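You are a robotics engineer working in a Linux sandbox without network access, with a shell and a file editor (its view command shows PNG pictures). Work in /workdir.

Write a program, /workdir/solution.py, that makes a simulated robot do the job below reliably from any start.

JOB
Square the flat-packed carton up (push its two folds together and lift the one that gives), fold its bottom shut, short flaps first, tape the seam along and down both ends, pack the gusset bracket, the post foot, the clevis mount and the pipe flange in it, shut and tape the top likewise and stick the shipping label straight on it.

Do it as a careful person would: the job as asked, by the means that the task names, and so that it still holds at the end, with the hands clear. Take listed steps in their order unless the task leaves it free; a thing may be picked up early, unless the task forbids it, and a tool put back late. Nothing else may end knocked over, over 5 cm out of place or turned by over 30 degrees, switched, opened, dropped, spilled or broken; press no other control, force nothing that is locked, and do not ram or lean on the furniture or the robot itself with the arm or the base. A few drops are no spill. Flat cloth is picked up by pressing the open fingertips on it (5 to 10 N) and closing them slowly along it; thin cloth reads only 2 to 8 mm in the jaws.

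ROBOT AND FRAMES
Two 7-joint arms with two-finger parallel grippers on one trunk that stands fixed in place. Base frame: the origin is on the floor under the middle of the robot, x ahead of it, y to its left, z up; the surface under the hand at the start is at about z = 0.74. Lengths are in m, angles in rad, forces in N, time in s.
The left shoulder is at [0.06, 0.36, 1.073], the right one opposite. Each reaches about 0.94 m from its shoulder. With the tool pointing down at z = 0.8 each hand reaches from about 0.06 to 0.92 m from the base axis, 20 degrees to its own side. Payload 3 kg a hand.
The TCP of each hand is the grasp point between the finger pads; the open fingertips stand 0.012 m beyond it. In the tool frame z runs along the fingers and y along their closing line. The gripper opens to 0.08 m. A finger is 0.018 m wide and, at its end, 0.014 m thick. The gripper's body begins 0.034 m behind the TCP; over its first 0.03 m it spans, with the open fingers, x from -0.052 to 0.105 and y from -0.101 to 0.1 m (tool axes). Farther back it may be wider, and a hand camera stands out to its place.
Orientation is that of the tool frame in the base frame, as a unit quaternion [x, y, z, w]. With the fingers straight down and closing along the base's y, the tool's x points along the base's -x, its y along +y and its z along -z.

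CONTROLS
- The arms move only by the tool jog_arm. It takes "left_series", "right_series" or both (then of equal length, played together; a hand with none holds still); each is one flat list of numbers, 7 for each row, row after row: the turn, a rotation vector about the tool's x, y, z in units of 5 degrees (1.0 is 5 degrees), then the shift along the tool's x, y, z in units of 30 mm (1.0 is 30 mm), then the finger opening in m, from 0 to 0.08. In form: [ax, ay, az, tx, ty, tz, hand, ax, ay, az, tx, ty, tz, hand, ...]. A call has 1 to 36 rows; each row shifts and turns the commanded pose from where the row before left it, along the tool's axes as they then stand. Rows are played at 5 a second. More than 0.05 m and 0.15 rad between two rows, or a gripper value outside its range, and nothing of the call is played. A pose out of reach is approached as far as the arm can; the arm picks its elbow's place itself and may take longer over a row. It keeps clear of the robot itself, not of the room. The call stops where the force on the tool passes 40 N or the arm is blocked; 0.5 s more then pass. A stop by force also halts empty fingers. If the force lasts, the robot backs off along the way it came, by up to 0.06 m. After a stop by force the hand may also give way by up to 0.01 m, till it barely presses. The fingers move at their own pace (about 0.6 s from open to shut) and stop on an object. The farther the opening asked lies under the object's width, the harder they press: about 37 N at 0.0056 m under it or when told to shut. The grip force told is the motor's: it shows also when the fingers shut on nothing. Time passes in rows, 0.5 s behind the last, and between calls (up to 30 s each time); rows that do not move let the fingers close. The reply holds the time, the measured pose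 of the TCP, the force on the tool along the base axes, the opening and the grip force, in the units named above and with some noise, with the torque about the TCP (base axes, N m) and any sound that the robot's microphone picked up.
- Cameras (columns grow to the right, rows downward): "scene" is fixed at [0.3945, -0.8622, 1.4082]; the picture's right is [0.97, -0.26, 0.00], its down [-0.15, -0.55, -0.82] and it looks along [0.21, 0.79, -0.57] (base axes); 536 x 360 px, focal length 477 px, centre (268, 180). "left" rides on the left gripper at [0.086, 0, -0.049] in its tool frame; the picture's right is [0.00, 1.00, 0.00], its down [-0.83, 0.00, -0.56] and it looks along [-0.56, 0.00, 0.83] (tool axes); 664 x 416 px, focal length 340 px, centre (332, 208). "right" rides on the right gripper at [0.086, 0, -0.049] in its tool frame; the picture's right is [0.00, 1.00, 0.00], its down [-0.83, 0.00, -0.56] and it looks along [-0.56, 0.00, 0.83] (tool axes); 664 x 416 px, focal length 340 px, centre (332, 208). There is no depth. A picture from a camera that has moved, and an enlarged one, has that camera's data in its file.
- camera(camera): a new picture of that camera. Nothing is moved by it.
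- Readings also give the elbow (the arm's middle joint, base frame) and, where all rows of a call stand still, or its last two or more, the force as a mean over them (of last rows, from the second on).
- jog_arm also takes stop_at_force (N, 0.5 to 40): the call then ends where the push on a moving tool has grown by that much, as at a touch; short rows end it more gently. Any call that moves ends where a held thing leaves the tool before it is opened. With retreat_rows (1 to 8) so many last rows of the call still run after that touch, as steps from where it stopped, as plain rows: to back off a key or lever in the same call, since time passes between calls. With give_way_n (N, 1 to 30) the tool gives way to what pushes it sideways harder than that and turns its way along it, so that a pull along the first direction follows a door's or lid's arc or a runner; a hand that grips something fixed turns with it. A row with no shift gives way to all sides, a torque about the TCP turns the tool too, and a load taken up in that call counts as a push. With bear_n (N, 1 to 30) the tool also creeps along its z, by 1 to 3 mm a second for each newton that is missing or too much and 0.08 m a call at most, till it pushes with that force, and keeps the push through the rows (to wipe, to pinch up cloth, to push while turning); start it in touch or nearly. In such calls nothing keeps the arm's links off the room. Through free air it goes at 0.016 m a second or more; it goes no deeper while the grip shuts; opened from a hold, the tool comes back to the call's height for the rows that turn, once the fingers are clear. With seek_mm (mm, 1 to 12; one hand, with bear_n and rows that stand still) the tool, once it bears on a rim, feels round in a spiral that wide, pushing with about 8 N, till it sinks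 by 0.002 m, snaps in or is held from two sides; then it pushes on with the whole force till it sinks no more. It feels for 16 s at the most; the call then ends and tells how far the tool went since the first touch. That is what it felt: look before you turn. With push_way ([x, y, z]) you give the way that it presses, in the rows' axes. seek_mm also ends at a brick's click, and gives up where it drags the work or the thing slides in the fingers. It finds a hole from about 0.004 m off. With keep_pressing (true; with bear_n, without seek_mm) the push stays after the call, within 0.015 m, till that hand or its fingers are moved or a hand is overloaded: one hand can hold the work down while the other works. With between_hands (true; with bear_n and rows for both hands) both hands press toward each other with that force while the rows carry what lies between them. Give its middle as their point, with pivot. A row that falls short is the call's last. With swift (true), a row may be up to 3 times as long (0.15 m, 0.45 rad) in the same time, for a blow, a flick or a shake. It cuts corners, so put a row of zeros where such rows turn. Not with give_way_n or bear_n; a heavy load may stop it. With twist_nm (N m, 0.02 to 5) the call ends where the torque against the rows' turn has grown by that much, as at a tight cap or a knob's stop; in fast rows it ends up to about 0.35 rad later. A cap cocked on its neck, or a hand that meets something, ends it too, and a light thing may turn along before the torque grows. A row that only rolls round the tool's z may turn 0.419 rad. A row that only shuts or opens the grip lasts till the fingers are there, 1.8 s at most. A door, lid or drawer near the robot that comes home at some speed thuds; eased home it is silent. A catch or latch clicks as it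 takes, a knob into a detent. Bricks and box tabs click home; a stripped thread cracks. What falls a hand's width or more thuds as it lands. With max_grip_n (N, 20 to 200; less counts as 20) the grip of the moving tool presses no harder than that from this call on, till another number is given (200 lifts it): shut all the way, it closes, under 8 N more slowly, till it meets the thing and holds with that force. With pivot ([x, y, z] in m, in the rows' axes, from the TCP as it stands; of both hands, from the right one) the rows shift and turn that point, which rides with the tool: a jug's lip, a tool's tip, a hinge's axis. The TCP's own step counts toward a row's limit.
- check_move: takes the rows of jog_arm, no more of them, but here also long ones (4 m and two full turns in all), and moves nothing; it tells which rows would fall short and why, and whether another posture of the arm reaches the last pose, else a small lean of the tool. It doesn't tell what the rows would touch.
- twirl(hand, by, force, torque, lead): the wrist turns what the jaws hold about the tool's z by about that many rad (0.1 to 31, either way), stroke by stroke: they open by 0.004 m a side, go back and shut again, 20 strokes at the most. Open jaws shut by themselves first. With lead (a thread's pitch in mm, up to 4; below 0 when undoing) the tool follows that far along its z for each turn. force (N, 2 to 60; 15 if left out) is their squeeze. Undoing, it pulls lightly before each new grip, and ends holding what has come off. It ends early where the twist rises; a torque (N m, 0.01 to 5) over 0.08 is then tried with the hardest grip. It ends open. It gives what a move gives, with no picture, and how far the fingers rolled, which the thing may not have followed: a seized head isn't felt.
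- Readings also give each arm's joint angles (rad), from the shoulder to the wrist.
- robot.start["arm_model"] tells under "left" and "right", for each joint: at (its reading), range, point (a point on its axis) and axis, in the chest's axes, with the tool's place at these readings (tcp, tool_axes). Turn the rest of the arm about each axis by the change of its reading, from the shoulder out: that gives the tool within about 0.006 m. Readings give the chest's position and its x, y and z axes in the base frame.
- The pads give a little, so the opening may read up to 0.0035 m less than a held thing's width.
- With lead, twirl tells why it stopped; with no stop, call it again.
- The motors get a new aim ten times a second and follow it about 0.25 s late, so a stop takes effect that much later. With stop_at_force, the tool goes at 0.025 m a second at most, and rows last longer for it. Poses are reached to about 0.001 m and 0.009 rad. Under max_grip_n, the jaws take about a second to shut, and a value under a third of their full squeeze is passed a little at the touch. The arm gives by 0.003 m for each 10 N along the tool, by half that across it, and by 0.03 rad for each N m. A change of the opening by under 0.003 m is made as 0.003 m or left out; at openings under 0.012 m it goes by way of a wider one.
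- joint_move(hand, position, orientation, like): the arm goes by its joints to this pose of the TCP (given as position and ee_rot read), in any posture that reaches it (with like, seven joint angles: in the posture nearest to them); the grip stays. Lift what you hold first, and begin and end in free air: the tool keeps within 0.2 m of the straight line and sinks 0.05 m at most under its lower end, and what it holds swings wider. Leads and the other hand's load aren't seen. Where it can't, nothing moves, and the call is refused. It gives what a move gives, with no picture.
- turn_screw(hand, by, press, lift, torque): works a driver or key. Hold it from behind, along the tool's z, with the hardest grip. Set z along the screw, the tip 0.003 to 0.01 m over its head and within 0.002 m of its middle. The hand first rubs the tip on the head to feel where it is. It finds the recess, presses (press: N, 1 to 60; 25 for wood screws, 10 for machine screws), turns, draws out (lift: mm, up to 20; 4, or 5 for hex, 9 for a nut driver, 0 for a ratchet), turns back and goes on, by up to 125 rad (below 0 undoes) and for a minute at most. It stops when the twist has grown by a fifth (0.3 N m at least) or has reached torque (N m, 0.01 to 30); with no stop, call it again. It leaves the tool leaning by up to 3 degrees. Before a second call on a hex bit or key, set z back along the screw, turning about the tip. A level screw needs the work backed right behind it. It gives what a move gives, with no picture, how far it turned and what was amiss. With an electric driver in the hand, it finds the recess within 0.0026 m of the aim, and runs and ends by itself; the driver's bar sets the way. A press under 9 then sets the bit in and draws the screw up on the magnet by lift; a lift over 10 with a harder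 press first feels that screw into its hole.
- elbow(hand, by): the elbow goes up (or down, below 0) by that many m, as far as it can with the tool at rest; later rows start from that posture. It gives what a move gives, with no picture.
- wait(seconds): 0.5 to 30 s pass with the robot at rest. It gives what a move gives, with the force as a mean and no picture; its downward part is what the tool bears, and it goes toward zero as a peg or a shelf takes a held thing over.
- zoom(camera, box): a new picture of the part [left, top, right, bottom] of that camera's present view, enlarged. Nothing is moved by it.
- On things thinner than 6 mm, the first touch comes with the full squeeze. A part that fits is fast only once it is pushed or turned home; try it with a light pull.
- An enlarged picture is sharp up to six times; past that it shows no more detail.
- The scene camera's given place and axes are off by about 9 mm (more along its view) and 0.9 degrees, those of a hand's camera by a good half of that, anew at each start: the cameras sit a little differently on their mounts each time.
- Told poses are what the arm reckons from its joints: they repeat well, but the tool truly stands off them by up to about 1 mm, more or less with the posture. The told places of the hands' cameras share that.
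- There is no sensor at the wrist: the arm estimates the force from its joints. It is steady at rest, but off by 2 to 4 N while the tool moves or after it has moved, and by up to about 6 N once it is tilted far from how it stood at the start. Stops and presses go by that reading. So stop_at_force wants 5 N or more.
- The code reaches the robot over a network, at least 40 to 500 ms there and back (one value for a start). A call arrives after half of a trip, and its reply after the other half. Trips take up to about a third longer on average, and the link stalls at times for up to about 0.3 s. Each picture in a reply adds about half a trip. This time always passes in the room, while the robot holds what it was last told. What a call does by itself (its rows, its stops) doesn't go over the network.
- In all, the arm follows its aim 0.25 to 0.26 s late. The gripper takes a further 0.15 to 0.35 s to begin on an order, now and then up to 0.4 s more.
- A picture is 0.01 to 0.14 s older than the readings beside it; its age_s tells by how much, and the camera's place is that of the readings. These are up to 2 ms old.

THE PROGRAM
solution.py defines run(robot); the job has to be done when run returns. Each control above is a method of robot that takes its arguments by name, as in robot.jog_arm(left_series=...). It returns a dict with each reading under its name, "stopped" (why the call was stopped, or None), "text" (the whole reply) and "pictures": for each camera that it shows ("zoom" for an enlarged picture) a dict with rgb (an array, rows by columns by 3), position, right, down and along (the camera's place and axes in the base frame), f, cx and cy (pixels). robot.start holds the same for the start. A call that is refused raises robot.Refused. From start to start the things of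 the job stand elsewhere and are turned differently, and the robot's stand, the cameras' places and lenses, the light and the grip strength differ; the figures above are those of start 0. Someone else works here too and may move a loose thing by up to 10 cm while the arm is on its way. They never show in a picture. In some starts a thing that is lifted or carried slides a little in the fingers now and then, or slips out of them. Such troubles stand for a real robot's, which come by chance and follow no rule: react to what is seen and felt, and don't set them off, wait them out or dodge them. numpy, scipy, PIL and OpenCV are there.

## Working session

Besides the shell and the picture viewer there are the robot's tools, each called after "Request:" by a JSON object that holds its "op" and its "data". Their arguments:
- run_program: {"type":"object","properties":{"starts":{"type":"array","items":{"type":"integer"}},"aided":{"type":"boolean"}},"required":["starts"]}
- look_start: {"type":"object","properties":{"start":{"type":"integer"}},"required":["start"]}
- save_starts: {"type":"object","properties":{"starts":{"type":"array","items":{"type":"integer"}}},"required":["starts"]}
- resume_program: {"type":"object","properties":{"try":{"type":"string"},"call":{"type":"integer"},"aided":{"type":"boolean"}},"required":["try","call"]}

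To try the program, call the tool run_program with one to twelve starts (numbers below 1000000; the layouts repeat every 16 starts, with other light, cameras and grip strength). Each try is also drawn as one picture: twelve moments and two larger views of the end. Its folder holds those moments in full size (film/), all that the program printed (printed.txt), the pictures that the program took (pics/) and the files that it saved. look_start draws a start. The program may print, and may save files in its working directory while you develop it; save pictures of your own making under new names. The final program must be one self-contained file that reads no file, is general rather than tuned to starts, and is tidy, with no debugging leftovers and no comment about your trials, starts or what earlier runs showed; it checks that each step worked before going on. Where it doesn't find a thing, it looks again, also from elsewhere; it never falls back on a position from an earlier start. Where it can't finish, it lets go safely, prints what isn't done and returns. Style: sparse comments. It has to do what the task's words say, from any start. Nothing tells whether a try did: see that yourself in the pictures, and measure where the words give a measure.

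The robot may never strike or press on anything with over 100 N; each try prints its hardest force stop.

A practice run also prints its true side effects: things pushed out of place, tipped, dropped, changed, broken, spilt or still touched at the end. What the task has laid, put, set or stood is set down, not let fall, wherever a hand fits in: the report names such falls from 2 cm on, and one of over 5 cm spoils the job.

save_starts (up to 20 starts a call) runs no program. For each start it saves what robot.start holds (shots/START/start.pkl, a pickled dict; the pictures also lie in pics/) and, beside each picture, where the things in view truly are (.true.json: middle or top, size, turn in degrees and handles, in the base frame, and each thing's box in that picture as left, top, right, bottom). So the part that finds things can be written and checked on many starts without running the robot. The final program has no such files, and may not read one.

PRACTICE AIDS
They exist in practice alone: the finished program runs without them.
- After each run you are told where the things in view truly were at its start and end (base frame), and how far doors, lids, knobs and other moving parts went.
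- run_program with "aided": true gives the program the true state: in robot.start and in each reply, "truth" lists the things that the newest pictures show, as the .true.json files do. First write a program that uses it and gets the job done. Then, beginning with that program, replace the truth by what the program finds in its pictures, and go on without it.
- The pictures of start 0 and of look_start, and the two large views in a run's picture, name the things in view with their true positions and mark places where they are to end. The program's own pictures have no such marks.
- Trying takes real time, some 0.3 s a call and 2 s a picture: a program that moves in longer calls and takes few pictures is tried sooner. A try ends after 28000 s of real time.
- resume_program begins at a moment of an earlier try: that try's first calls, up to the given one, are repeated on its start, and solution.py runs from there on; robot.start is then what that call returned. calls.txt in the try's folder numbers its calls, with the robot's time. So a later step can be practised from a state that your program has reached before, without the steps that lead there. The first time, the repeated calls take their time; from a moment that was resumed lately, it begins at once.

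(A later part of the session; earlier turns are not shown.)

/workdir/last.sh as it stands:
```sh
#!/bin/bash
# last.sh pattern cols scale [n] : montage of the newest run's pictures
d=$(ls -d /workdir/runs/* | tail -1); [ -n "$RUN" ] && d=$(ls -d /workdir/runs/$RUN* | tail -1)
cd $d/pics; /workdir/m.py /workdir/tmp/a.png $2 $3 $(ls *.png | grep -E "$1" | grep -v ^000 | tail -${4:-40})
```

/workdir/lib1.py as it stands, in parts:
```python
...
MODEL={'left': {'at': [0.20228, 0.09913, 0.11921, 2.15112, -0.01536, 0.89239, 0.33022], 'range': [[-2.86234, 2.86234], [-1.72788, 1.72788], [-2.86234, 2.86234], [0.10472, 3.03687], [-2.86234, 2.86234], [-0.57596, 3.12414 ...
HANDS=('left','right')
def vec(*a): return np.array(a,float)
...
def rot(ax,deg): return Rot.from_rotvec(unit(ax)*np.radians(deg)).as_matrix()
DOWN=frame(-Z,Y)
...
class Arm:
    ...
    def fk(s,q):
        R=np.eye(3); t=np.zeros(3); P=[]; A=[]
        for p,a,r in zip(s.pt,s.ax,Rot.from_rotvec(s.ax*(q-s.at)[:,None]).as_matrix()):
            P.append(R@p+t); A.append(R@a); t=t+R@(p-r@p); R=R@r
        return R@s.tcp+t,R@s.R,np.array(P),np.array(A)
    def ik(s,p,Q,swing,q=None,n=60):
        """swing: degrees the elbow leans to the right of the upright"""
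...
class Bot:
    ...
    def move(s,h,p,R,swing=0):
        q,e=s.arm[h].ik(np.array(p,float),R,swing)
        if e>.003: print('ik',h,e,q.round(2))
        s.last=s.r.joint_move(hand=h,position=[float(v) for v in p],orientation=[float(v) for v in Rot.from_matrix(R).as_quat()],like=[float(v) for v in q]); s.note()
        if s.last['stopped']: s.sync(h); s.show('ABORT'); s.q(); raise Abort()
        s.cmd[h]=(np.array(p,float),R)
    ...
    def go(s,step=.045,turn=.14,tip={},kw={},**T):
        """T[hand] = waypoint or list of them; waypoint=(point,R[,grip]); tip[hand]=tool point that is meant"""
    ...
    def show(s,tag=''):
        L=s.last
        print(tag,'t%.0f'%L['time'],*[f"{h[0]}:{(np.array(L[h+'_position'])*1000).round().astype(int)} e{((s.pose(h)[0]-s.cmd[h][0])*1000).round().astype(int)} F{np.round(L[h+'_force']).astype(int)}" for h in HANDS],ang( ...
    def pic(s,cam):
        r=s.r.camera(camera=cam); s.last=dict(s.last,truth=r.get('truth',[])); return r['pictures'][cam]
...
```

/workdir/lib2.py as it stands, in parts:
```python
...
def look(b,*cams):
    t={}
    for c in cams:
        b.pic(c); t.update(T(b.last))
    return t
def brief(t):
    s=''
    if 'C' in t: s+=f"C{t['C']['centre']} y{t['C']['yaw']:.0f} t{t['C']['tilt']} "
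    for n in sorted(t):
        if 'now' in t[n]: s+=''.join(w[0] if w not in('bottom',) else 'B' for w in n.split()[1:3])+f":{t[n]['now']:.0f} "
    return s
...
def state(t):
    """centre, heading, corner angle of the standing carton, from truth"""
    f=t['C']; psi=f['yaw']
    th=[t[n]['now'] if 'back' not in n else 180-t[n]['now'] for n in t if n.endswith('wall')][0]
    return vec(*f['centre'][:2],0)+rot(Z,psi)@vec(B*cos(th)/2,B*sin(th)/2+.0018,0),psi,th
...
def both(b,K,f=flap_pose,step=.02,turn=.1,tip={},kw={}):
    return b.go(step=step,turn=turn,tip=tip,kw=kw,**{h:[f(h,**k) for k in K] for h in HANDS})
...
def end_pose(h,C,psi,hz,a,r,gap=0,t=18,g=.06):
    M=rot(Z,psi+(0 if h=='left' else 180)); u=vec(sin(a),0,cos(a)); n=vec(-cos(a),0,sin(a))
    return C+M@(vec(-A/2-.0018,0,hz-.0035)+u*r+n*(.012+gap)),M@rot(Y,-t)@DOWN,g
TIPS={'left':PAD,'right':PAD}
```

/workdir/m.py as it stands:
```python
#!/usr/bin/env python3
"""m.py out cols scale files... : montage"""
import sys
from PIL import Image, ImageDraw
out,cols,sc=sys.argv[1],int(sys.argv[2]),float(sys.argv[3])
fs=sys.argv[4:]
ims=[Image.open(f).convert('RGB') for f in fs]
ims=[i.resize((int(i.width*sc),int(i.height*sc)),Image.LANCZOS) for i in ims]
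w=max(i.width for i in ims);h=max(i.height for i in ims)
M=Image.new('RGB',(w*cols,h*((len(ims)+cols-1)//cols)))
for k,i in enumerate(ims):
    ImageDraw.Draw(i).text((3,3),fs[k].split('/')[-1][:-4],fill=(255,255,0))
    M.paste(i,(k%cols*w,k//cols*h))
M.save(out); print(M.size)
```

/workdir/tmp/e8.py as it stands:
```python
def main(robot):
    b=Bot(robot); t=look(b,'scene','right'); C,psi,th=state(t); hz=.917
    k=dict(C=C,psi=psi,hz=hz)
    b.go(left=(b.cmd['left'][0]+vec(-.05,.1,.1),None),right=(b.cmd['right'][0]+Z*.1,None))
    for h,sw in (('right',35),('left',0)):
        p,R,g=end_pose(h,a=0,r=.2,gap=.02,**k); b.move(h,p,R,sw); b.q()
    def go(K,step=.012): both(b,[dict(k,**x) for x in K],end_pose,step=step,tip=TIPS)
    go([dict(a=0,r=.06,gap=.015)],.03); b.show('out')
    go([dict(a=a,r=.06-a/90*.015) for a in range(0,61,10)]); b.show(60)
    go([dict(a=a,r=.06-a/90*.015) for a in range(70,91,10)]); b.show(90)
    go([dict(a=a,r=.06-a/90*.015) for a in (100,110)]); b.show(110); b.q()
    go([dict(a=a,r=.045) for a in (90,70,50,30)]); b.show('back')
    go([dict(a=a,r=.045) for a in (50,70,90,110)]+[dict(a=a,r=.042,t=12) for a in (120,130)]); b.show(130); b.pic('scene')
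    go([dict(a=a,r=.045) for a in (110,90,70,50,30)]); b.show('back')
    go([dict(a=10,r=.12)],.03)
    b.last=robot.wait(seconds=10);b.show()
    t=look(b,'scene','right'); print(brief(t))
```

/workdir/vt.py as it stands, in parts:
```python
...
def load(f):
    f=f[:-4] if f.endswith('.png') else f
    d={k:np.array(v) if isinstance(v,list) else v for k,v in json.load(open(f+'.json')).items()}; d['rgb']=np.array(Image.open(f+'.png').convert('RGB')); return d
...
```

View /workdir/tmp/a.png

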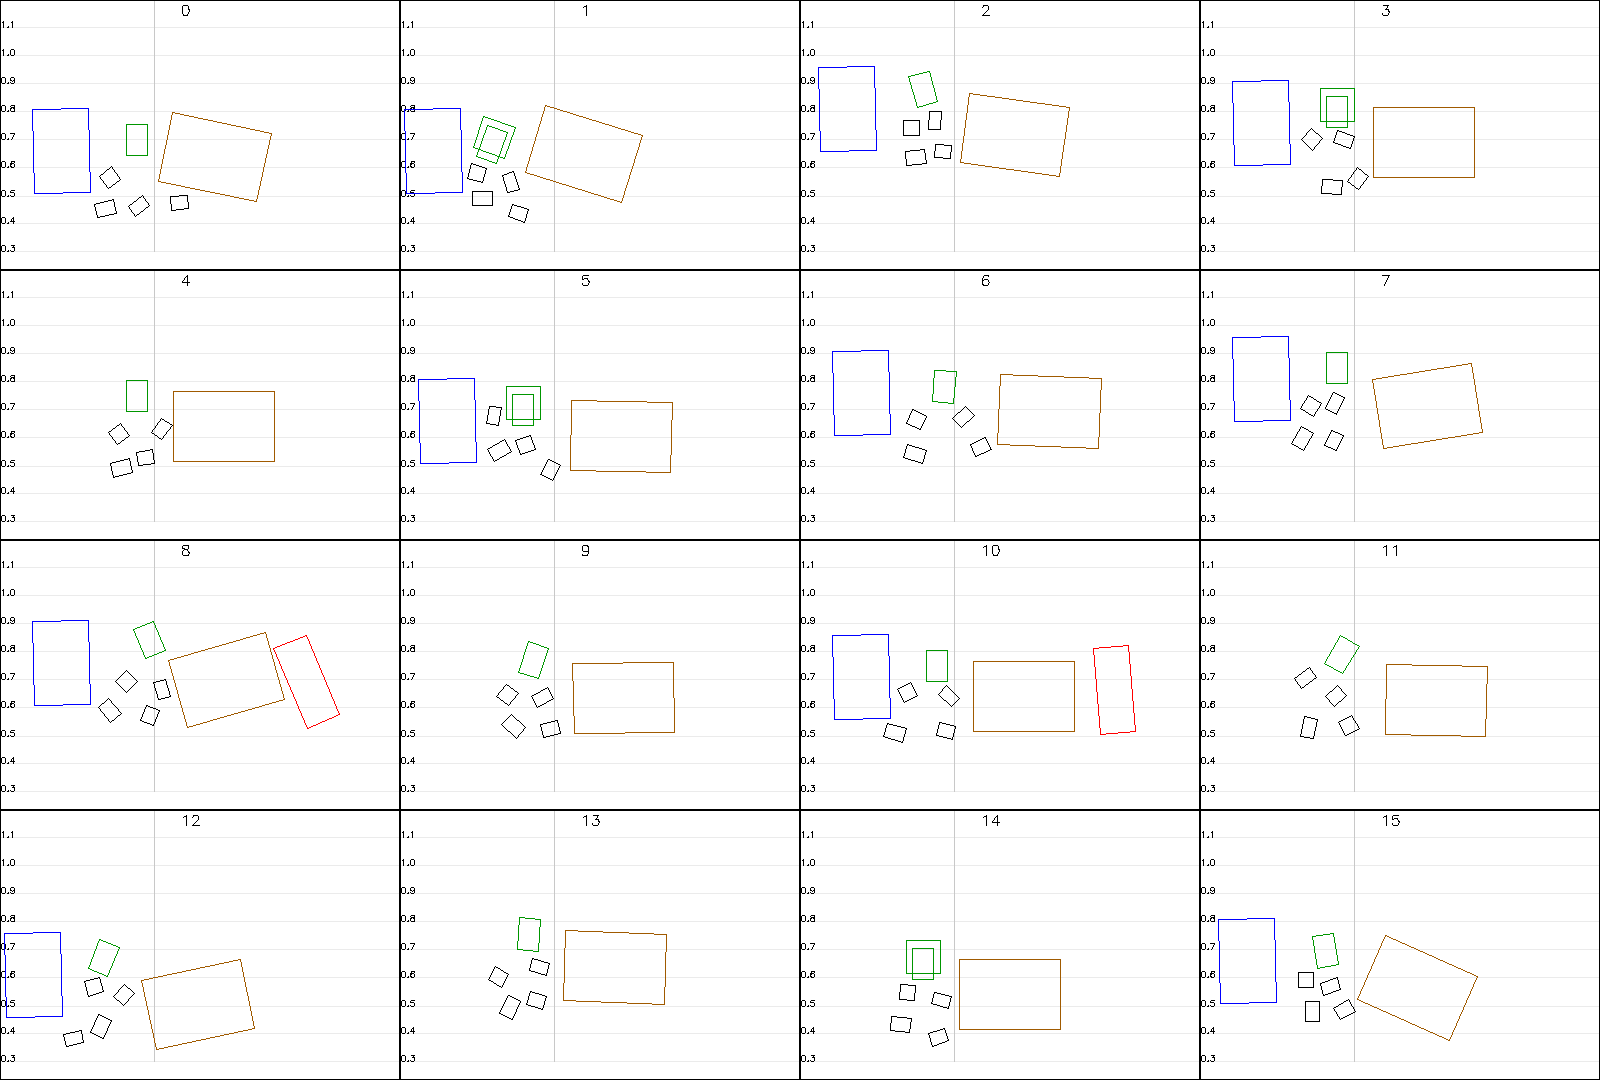

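```bash
cd /workdir; python3 - <<'E'
s=open('lib2.py').read()
s=s.replace("""    return C+M@(vec(-A/2-.0018,0,hz-.0035)+u*r+n*(.012+gap)),M@rot(Y,-t)@DOWN,g""","""    return C+M@(vec(-A/2-.0018,0,hz-.0035)+u*r+n*(.012+gap)),M@rot(Y,-t if h=='left' else -t*.5)@DOWN,g""")
open('lib2.py','w').write(s)
s=open('tmp/e8.py').read()
s=s.replace("r=.2,gap=.02","r=.16,gap=.0")
s=s.replace("go([dict(a=0,r=.06,gap=.015)],.03)","go([dict(a=0,r=.11,gap=.015),dict(a=0,r=.06,gap=.015)],.03)")
open('tmp/e8.py','w').write(s)
E
cat lib1.py lib2.py tmp/e8.py > solution.py
```

```text
(no output)
```

Request:
{"op": "resume_program", "data": {"try": "018_start10", "call": 45, "aided": true}}

```text
start 10: the program ran to its end; ended at 113 s after 11 calls; force stops 0; side effects: ship carton left bottom is still touched; ship carton right bottom is still touched; picture: runs/025_start10/film.png
truly, at the start (base frame, m): flat-packed carton middle [0.64, -0.175, 0.742], turned -90.0 degrees; gusset bracket middle [0.517, 0.029, 0.759], turned -105.0 degrees; flat-packed carton inside top [0.595, -0.175, 0.818], turned -90.0 degrees; post foot middle [0.511, 0.21, 0.759], turned -106.0 degrees; clevis mount middle [0.642, 0.018, 0.759], turned -134.0 degrees; pipe flange middle [0.655, 0.166, 0.758], turned 30.0 degrees; shipping label middle [0.75, 0.06, 0.815], turned -90.0 degrees; flat-packed carton back wall middle [0.64, -0.325, 0.751], turned to 178.0 degrees (shut 90.0, open 0.0); flat-packed carton back bottom flap middle [0.551, -0.325, 0.751], turned to 0.0 degrees (shut 90.0, open 0.0); flat-packed carton back top flap middle [0.729, -0.325, 0.751], turned to 0.0 degrees (shut 90.0, open 0.0); flat-packed carton front bottom flap middle [0.551, -0.175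, 0.742], turned to 0.0 degrees (shut 90.0, open 0.0); flat-packed carton left wall middle [0.64, -0.145, 0.748], turned to 2.0 degrees (shut 90.0, open 0.0); flat-packed carton left bottom flap middle [0.555, -0.145, 0.748], turned to 0.0 degrees (shut 90.0, open 0.0); small crate middle [0.71, 0.33, 0.777], turned 1.0 degrees; flat-packed carton front top flap middle [0.729, -0.175, 0.742], turned to 0.0 degrees (shut 90.0, open 0.0); red tape gun middle [0.664, -0.573, 0.769], turned 5.0 degrees
truly, at the end (base frame, m): flat-packed carton middle [0.601, -0.256, 0.866], turned 2.0 degrees; gusset bracket middle [0.517, 0.029, 0.759], turned -105.0 degrees; flat-packed carton inside top [0.598, -0.179, 0.911], turned 2.0 degrees; clevis mount middle [0.642, 0.018, 0.759], turned -134.0 degrees; shipping label middle [0.75, 0.06, 0.815], turned -90.0 degrees; flat-packed carton right bottom flap middle [0.668, -0.176, 0.906], turned to 100.8 degrees (shut 90.0, open 0.0); flat-packed carton right wall middle [0.705, -0.175, 0.866], turned to 89.2 degrees (shut 90.0, open 0.0); flat-packed carton left wall middle [0.492, -0.183, 0.866], turned to 89.2 degrees (shut 90.0, open 0.0); flat-packed carton back wall middle [0.596, -0.102, 0.866], turned to 90.8 degrees (shut 90.0, open 0.0); flat-packed carton front bottom flap middle [0.602, -0.28, 0.946], turned to -40.2 degrees (shut 90.0, open 0.0); flat-packed carton back bottom flap middle [0.595, -0.077, 0.946], turned to -40.6 degrees (shut 90.0, open 0.0); flat-packed carton right top flap middle [0.705, -0.175, 0.782], turned to 0.8 degrees (shut 90.0, open 0.0); flat-packed carton front top flap middle [0.601, -0.255, 0.778], turned to 0.5 degrees (shut 90.0, open 0.0); flat-packed carton back top flap middle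 [0.596, -0.103, 0.778], turned to 0.9 degrees (shut 90.0, open 0.0); label feeder middle [0.776, 0.06, 0.777], turned -90.0 degrees; leaflet middle [0.989, -0.28, 0.873], turned -90.0 degrees
truly, parts that move: flat-packed carton back wall turns from 90 (shut) to 0 (open) degrees: 178 at the start, 88.4 to 178 on the way, 90.8 at the end; flat-packed carton back bottom flap turns from 90 (shut) to 0 (open) degrees: 0 at the start, -40.6 to 0 on the way, -40.6 at the end; flat-packed carton back top flap turns from 90 (shut) to 0 (open) degrees: 0 at the start, 0 to 1.2 on the way, 0.9 at the end; flat-packed carton front bottom flap turns from 90 (shut) to 0 (open) degrees: 0 at the start, -40.2 to 0 on the way, -40.2 at the end; flat-packed carton left wall turns from 90 (shut) to 0 (open) degrees: 2 at the start, 2 to 91.6 on the way, 89.2 at the end; flat-packed carton left bottom flap turns from 90 (shut) to 0 (open) degrees: 0 at the start, 0 to 107.7 on the way, 99 at the end; flat-packed carton front top flap turns from 90 (shut) to 0 (open) degrees: 0 at the start, -0.3 to 0.6 on the way, 0.5 at the end; flat-packed carton right bottom flap turns from 90 (shut) to 0 (open) degrees: -0 at the start, -0 to 108.8 on the way, 100.8 at the end
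   q [ 0.57 -0.04 -0.19  2.1   0.81  0.96 -0.06] [-0.32  0.73  0.91  1.23 -0.48  1.57 -2.66] [0.12 0.34 1.39] [ 0.32 -0.38  1.27]
   q [ 1.    0.34 -0.03  1.66 -0.31  0.99  1.15] [-0.32  0.73  0.91  1.23 -0.48  1.57 -2.66] [0.16 0.21 1.34] [ 0.32 -0.38  1.27]
out t103 l:[ 465 -184  976] e[0 0 0] F[ 0 -1  0] r:[ 733 -174  977] e[0 1 0] F[-2 -1  2] C[0.604, -0.256, 0.866] y2 t90 bB:-41 bw:88 fB:-40 lt:-1 lw:92 rw:92 
60 t105 l:[ 527 -183  953] e[-2 -1  2] F[-5 -1  1] r:[ 670 -177  954] e[1 0 2] F[ 1 -2  3] C[0.601, -0.257, 0.866] y2 t90 bB:-41 bw:90 fB:-40 lB:58 lt:-1 lw:90 rB:59 rw:90 
90 t107 l:[ 536 -182  933] e[-1  0  5] F[-2 -1  5] r:[ 661 -177  932] e[0 1 3] F[-2 -1  6] C[0.601, -0.256, 0.866] y2 t90 bB:-41 bw:90 fB:-40 lB:85 lt:-1 lw:90 rB:85 rw:90 
110 t108 l:[ 535 -181  918] e[0 0 4] F[ 0 -2  4] r:[ 662 -176  916] e[-1  1  3] F[-3  0  5] C[0.601, -0.256, 0.866] y2 t90 bB:-41 bt:1 bw:90 fB:-40 lB:108 lt:-1 lw:90 rB:109 rw:90 
   q [ 0.93  0.61 -0.05  1.66 -0.34  0.71  1.17] [-0.66  1.02  1.25  1.69 -0.91  1.35 -2.37] [0.21 0.16 1.29] [ 0.33 -0.47  1.22]
back t110 l:[ 502 -183  963] e[-2  0  2] F[ 0 -1 -1] r:[ 694 -176  961] e[-1  0  0] F[-2 -3  2] C[0.601, -0.256, 0.866] y2 t90 bB:-41 bw:90 fB:-40 lB:54 lt:-1 lw:90 rB:55 rw:90 
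   > stopped in row 9 (left hand): the arm was blocked (hand on something outside); the commanded pose is now the measured one
ABORT t113 l:[ 537 -182  924] e[0 0 0] F[ 2 -3  2] r:[ 661 -177  921] e[0 0 0] F[-2  0  3] C[0.601, -0.256, 0.866] y2 t90 bB:-41 bw:91 fB:-40 lB:99 lt:-1 lw:89 rB:101 rw:89 
   q [ 0.93  0.6  -0.05  1.65 -0.34  0.72  1.16] [-0.67  1.01  1.25  1.7  -0.9   1.35 -2.37] [0.21 0.16 1.29] [ 0.33 -0.47  1.22]
```

```bash
cd /workdir; cat > tmp/e8.py <<'E'
def main(robot):
    b=Bot(robot); t=look(b,'scene','right'); C,psi,th=state(t); hz=.917
    k=dict(C=C,psi=psi,hz=hz,t=14)
    b.go(left=(b.cmd['left'][0]+vec(-.05,.1,.1),None),right=(b.cmd['right'][0]+Z*.1,None))
    for h,sw in (('right',35),('left',0)):
        p,R,g=end_pose(h,a=0,r=.16,gap=.0,**k); b.move(h,p,R,sw)
    def go(K,step=.012): both(b,[dict(k,**x) for x in K],end_pose,step=step,tip=TIPS)
    go([dict(a=0,r=.11,gap=.015),dict(a=0,r=.06,gap=.015)],.03)
    go([dict(a=a,r=.06-a/90*.012) for a in range(0,101,10)]); b.show(100)
    try:
        for a in (108,114,120,126,132):
            go([dict(a=a,r=.046)],.003); b.show(a)
    except Abort: pass
    b.pic('left'); b.pic('right')
    go([dict(a=a,r=.045) for a in (110,90,70,50,30)]); b.show('back')
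    go([dict(a=10,r=.12)],.03)
    b.last=robot.wait(seconds=10);b.show()
    t=look(b,'scene','right'); print(brief(t))
E
cat lib1.py lib2.py tmp/e8.py > solution.py
```

```text
(no output)
```

Request:
{"op": "resume_program", "data": {"try": "018_start10", "call": 45, "aided": true}}

```text
start 10: the program ran to its end; ended at 106 s after 7 calls; force stops 0; side effects: ship carton left bottom is still touched; ship carton right bottom is still touched; picture: runs/026_start10/film.png
truly, at the start (base frame, m): flat-packed carton middle [0.64, -0.175, 0.742], turned -90.0 degrees; gusset bracket middle [0.517, 0.029, 0.759], turned -105.0 degrees; flat-packed carton inside top [0.595, -0.175, 0.818], turned -90.0 degrees; post foot middle [0.511, 0.21, 0.759], turned -106.0 degrees; clevis mount middle [0.642, 0.018, 0.759], turned -134.0 degrees; pipe flange middle [0.655, 0.166, 0.758], turned 30.0 degrees; shipping label middle [0.75, 0.06, 0.815], turned -90.0 degrees; flat-packed carton back wall middle [0.64, -0.325, 0.751], turned to 178.0 degrees (shut 90.0, open 0.0); flat-packed carton back bottom flap middle [0.551, -0.325, 0.751], turned to 0.0 degrees (shut 90.0, open 0.0); flat-packed carton back top flap middle [0.729, -0.325, 0.751], turned to 0.0 degrees (shut 90.0, open 0.0); flat-packed carton front bottom flap middle [0.551, -0.175, 0.742], turned to 0.0 degrees (shut 90.0, open 0.0); flat-packed carton left wall middle [0.64, -0.145, 0.748], turned to 2.0 degrees (shut 90.0, open 0.0); flat-packed carton left bottom flap middle [0.555, -0.145, 0.748], turned to 0.0 degrees (shut 90.0, open 0.0); small crate middle [0.71, 0.33, 0.777], turned 1.0 degrees; flat-packed carton front top flap middle [0.729, -0.175, 0.742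], turned to 0.0 degrees (shut 90.0, open 0.0); red tape gun middle [0.664, -0.573, 0.769], turned 5.0 degrees
truly, at the end (base frame, m): flat-packed carton middle [0.601, -0.257, 0.866], turned 2.0 degrees; gusset bracket middle [0.517, 0.029, 0.759], turned -105.0 degrees; flat-packed carton inside top [0.599, -0.18, 0.911], turned 2.0 degrees; clevis mount middle [0.642, 0.018, 0.759], turned -134.0 degrees; shipping label middle [0.75, 0.06, 0.815], turned -90.0 degrees; flat-packed carton left bottom flap middle [0.524, -0.183, 0.935], turned to 54.9 degrees (shut 90.0, open 0.0); flat-packed carton right bottom flap middle [0.674, -0.177, 0.934], turned to 56.2 degrees (shut 90.0, open 0.0); flat-packed carton left wall middle [0.492, -0.184, 0.866], turned to 89.5 degrees (shut 90.0, open 0.0); flat-packed carton right wall middle [0.706, -0.176, 0.866], turned to 89.5 degrees (shut 90.0, open 0.0); flat-packed carton front bottom flap middle [0.602, -0.282, 0.946], turned to -40.2 degrees (shut 90.0, open 0.0); flat-packed carton back bottom flap middle [0.596, -0.078, 0.946], turned to -40.6 degrees (shut 90.0, open 0.0); flat-packed carton back wall middle [0.597, -0.103, 0.866], turned to 90.5 degrees (shut 90.0, open 0.0); flat-packed carton left top flap middle [0.492, -0.184, 0.782], turned to -1.1 degrees (shut 90.0, open 0.0); flat-packed carton right top flap middle [0.705, -0.176, 0.782], turned to 0.8 degrees (shut 90.0, open 0.0); flat-packed carton back top flap middle [0.597, -0.104, 0.778], turned to 0.7 degrees (shut 90.0, open 0.0); flat-packed carton front top flap middle [0.601, -0.257, 0.778], turned to 0.3 degrees (shut 90.0, open 0.0)
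truly, parts that move: flat-packed carton back wall turns from 90 (shut) to 0 (open) degrees: 178 at the start, 88.4 to 178 on the way, 90.5 at the end; flat-packed carton back bottom flap turns from 90 (shut) to 0 (open) degrees: 0 at the start, -40.6 to 0 on the way, -40.6 at the end; flat-packed carton back top flap turns from 90 (shut) to 0 (open) degrees: 0 at the start, 0 to 0.7 on the way, 0.7 at the end; flat-packed carton front bottom flap turns from 90 (shut) to 0 (open) degrees: 0 at the start, -40.2 to 0 on the way, -40.2 at the end; flat-packed carton left wall turns from 90 (shut) to 0 (open) degrees: 2 at the start, 2 to 91.6 on the way, 89.5 at the end; flat-packed carton left bottom flap turns from 90 (shut) to 0 (open) degrees: 0 at the start, 0 to 55.1 on the way, 54.9 at the end; flat-packed carton front top flap turns from 90 (shut) to 0 (open) degrees: 0 at the start, 0 to 0.4 on the way, 0.3 at the end; flat-packed carton right bottom flap turns from 90 (shut) to 0 (open) degrees: -0 at the start, -0 to 56.2 on the way, 56.2 at the end
   > stopped in row 10 (left hand): the arm was blocked (hand on something outside); the commanded pose is now the measured one
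ABORT t106 l:[ 527 -183  957] e[0 0 0] F[ 0 -2  1] r:[ 669 -177  958] e[0 0 0] F[ 0 -2  2] C[0.601, -0.257, 0.866] y2 t90 bB:-41 bw:90 fB:-40 lB:55 lt:-1 lw:90 rB:56 rw:90 
   q [ 0.9   0.55 -0.    1.62 -0.26  0.83  1.09] [-0.72  1.4   1.65  1.64 -1.31  1.71 -2.24] [0.21 0.18 1.3 ] [ 0.35 -0.5   1.13]
```

```bash
cd /workdir; cat tmp/g.py; cat runs/026_start10/calls.txt | tail -8
```

```text
import sys; sys.path.insert(0,'/workdir')
from kin import *
import json
def segs(arm,q):
    x,R,P,A=arm.fk(np.array(q)); fl=x-R[:,2]*.103
    return dict(upper=(P[1],P[3]),fore=(P[3],P[5]),wr=(P[5],P[6]),l7=(P[6],fl),hand=(x-R[:,2]*.07-R[:,1]*.07,x-R[:,2]*.07+R[:,1]*.07),cam=(x-R[:,2]*.06,x-R[:,2]*.06+R[:,0]*.09))
def dist(a,b):
    t=np.linspace(0,1,25)[:,None]; p=a[0]+(a[1]-a[0])*t; q=b[0]+(b[1]-b[0])*t
    return np.linalg.norm(p[:,None]-q[None],axis=2).min()
def report(ql,qr):
    a,b=segs(L,ql),segs(Rr,qr); d=sorted((round(dist(a[i],b[j]),3),i,j) for i in a for j in b)
    return [(float(x),i,j) for x,i,j in d[:4]]
if __name__=='__main__':
    for c in json.load(open('runs/021_start10/guard.json')):
        print(c['case'],[m[:150] for m in c['m']]); print('   ',np.round(c['ql'],2),np.round(c['qr'],2),report(c['ql'],c['qr']))
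    print(L.fk(L.at)[2].round(3),L.fk(L.at)[0])
45 92.0 s camera
46 92.6 s camera
47 92.9 s camera
48 94.5 s jog_arm
49 98.6 s joint_move
50 101.0 s joint_move
51 102.5 s jog_arm
52 106.2 s jog_arm
```

View /workdir/runs/026_start10/film.png

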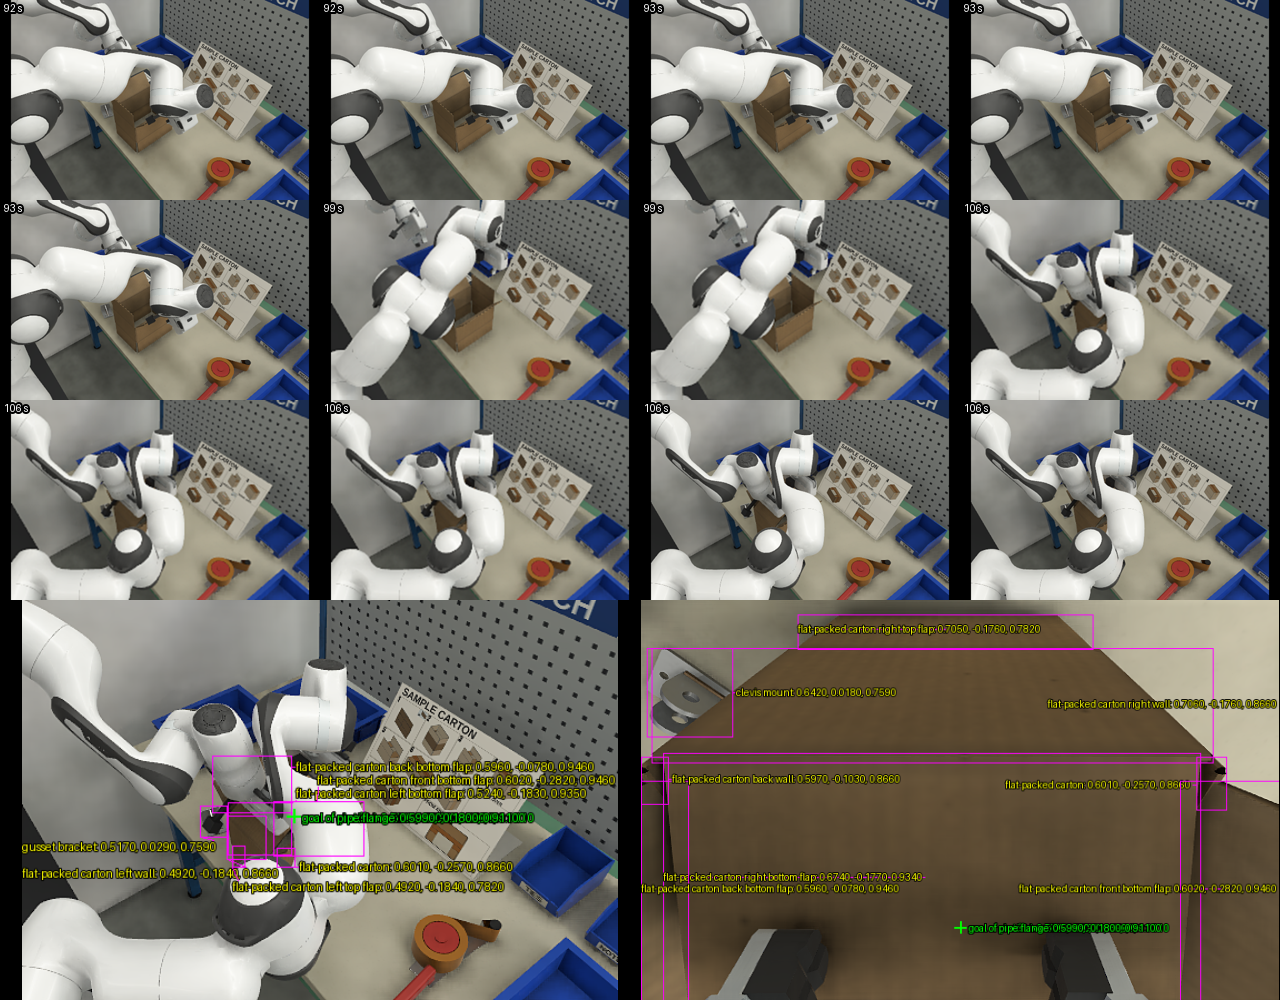

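```bash
cd /workdir; cat > chk.py <<'E'
import sys; sys.path.insert(0,'/workdir')
exec(open('/workdir/lib1.py').read()); exec(open('/workdir/lib2.py').read())
ARM={h:Arm(MODEL[h],vec(0,0,1.073)) for h in HANDS}
def segs(h,q):
    x,R,P,A=ARM[h].fk(np.array(q)); fl=x-R[:,2]*.103
    return dict(upper=(P[1],P[3]),fore=(P[3],P[5]),wr=(P[5],P[6]),l7=(P[6],fl),hand=(x-R[:,2]*.07-R[:,1]*.07,x-R[:,2]*.07+R[:,1]*.07),cam=(x-R[:,2]*.06,x-R[:,2]*.06+R[:,0]*.09))
def dist(a,b):
    t=np.linspace(0,1,25)[:,None]; p=a[0]+(a[1]-a[0])*t; q=b[0]+(b[1]-b[0])*t
    return np.linalg.norm(p[:,None]-q[None],axis=2).min()
def gaps(ql,qr,n=3):
    a,b=segs('left',ql),segs('right',qr); w=dict(upper=.075,fore=.075,wr=.06,l7=.055,hand=.032,cam=.02)
    d=sorted((dist(a[i],b[j])-w[i]-w[j],i,j) for i in a for j in b)
    return ' '.join('%s-%s:%d'%(i,j,x*1000) for x,i,j in d[:n])
def one(h,p,R,sw):
    q,e=ARM[h].ik(np.array(p),R,sw); a=ARM[h]; m=np.minimum(q-a.lim[:,0],a.lim[:,1]-q); P=a.fk(q)[2]
    return q,'%s e%d q4=%.2f j%d:%.2f el(%.2f,%.2f)'%(h[0],e*1000,q[3],np.argmin(m)+1,m.min(),P[3][1],P[3][2])
def pair(tag,l,r,sl=0,sr=30):
    ql,a=one('left',l[0],l[1],sl); qr,b=one('right',r[0],r[1],sr); print(tag,a,'|',b,'|',gaps(ql,qr,2))
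E
cat > tmp/c1.py <<'E'
exec(open('/workdir/chk.py').read())
print(gaps([0.93,0.61,-0.05,1.66,-0.34,0.71,1.17],[-0.66,1.02,1.25,1.69,-0.91,1.35,-2.37]))
print(gaps([0.9,0.55,-0.,1.62,-0.26,0.83,1.09],[-0.72,1.4,1.65,1.64,-1.31,1.71,-2.24]))
for c in __import__('json').load(open('/workdir/runs/021_start10/guard.json'))[:20]: print(c['case'],gaps(c['ql'],c['qr']))
for C in (vec(.655,-.16,0),vec(.5,-.16,0)):
  for psi in (0,-25,-35,-45,-60):
    for a,r in ((0,.06),(115,.046)):
        pair(f'{C[0]} {psi} {a}',*[end_pose(h,C,psi,.917,a,r,t=t) for h,t in zip(HANDS,(25,30))])
E
python3 tmp/c1.py
```

```text
wr-wr:45 wr-fore:46 l7-fore:50
wr-fore:38 l7-fore:42 hand-fore:46
[90, 0, 0, 0, 0] hand-hand:3 wr-hand:49 hand-wr:49
[90, 0, 90, 0, -90] cam-cam:-5 cam-wr:50 wr-cam:52
[135, 0, 0, 0, 0] hand-hand:193 hand-wr:224 wr-hand:228
[135, 0, 90, 0, -90] cam-cam:188 cam-hand:214 hand-cam:215
[180, 0, 90, 0, -90] cam-cam:156 cam-hand:162 hand-cam:164
[45, 35, 0, 35, 0] cam-hand:7 hand-wr:41 hand-l7:46
[45, 45, -90, 45, 90] hand-wr:21 wr-hand:22 hand-l7:26
0.655 0 0 l e0 q4=1.77 j7:0.82 el(0.20,1.32) | r e0 q4=0.55 j4:0.44 el(-0.29,1.14) | wr-fore:1 l7-fore:4
0.655 0 115 l e0 q4=1.61 j7:0.86 el(0.17,1.27) | r e0 q4=1.32 j2:0.84 el(-0.36,1.22) | wr-fore:46 l7-fore:50
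0.655 -25 0 l e0 q4=2.00 j6:0.98 el(0.23,1.34) | r e0 q4=1.07 j2:0.82 el(-0.37,1.22) | hand-fore:126 wr-fore:129
0.655 -25 115 l e0 q4=1.78 j6:0.94 el(0.19,1.28) | r e0 q4=1.47 j2:0.90 el(-0.40,1.24) | wr-wr:65 l7-wr:70
0.655 -35 0 l e0 q4=2.05 j6:0.91 el(0.24,1.34) | r e0 q4=1.23 j2:0.88 el(-0.40,1.24) | wr-fore:163 hand-fore:164
0.655 -35 115 l e0 q4=1.81 j6:0.88 el(0.20,1.29) | r e0 q4=1.54 j2:0.92 el(-0.41,1.25) | wr-wr:67 l7-wr:72
0.655 -45 0 l e0 q4=2.05 j6:0.90 el(0.24,1.35) | r e0 q4=1.38 j2:0.95 el(-0.42,1.26) | wr-wr:185 wr-fore:189
0.655 -45 115 l e0 q4=1.81 j6:0.87 el(0.20,1.29) | r e0 q4=1.63 j2:0.96 el(-0.42,1.26) | wr-wr:68 l7-wr:73
0.655 -60 0 l e0 q4=1.99 j6:1.00 el(0.25,1.34) | r e0 q4=1.60 j2:1.04 el(-0.45,1.28) | wr-wr:185 l7-wr:190
0.655 -60 115 l e0 q4=1.76 j6:0.96 el(0.20,1.28) | r e0 q4=1.76 j2:1.00 el(-0.44,1.27) | wr-wr:68 l7-wr:73
0.5 0 0 l e0 q4=2.09 j7:0.54 el(0.23,1.36) | r e0 q4=1.76 j2:1.11 el(-0.41,1.31) | wr-fore:121 l7-fore:125
0.5 0 115 l e0 q4=2.00 j7:0.53 el(0.19,1.33) | r e0 q4=2.04 j4:1.00 el(-0.43,1.31) | wr-wr:62 l7-wr:67
0.5 -25 0 l e0 q4=2.33 j4:0.71 el(0.27,1.38) | r e0 q4=1.92 j4:1.12 el(-0.45,1.32) | wr-fore:174 l7-fore:179
0.5 -25 115 l e0 q4=2.15 j6:0.86 el(0.21,1.34) | r e0 q4=2.14 j4:0.90 el(-0.45,1.32) | wr-wr:67 l7-wr:72
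0.5 -35 0 l e0 q4=2.40 j4:0.64 el(0.28,1.38) | r e0 q4=2.00 j4:1.03 el(-0.46,1.33) | wr-wr:184 l7-wr:189
0.5 -35 115 l e0 q4=2.20 j6:0.76 el(0.22,1.34) | r e0 q4=2.20 j4:0.84 el(-0.46,1.32) | wr-wr:68 l7-wr:73
0.5 -45 0 l e0 q4=2.44 j4:0.60 el(0.28,1.38) | r e0 q4=2.09 j4:0.94 el(-0.48,1.33) | wr-wr:185 l7-wr:190
0.5 -45 115 l e0 q4=2.24 j6:0.69 el(0.22,1.34) | r e0 q4=2.26 j4:0.78 el(-0.47,1.33) | wr-wr:68 l7-wr:73
0.5 -60 0 l e0 q4=2.42 j4:0.61 el(0.28,1.38) | r e0 q4=2.24 j4:0.80 el(-0.49,1.34) | wr-wr:185 l7-wr:190
0.5 -60 115 l e0 q4=2.22 j6:0.73 el(0.22,1.34) | r e0 q4=2.35 j4:0.68 el(-0.48,1.33) | wr-wr:68 l7-wr:73
```

```bash
cd /workdir; for r in 005 006 008 009 010 011; do echo $r $(ls runs/${r}_*/pics | grep png | tr '\n' ' '); done; grep -l "use(15)" runs/*/solution.py
```

```text
005 000_left.png 000_right.png 000_scene.png 005_scene.png 006_right.png 012_scene.png 017_scene.png 020_scene.png 022_scene.png
006 000_left.png 000_right.png 000_scene.png 004_left.png 006_left.png 007_zoom.png 010_left.png 011_zoom.png
008 000_left.png 000_right.png 000_scene.png 008_left.png 010_left.png 016_left.png 018_left.png 021_left.png 023_left.png 025_left.png 028_left.png 029_scene.png
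009 000_left.png 000_right.png 000_scene.png 009_left.png 011_left.png 013_zoom.png 016_left.png 017_zoom.png 020_left.png 021_zoom.png 023_left.png 024_zoom.png
010 000_left.png 000_right.png 000_scene.png 005_scene.png 011_scene.png 014_scene.png 019_scene.png 022_scene.png 025_scene.png
011 000_left.png 000_right.png 000_scene.png 005_scene.png 014_scene.png 019_scene.png 022_scene.png 025_scene.png
runs/009_start10/solution.py
```

```bash
cd /workdir; RUN=009 ./last.sh 'zoom|009_left|011_left' 2 1.1
```

```text
(1460, 1371)
```

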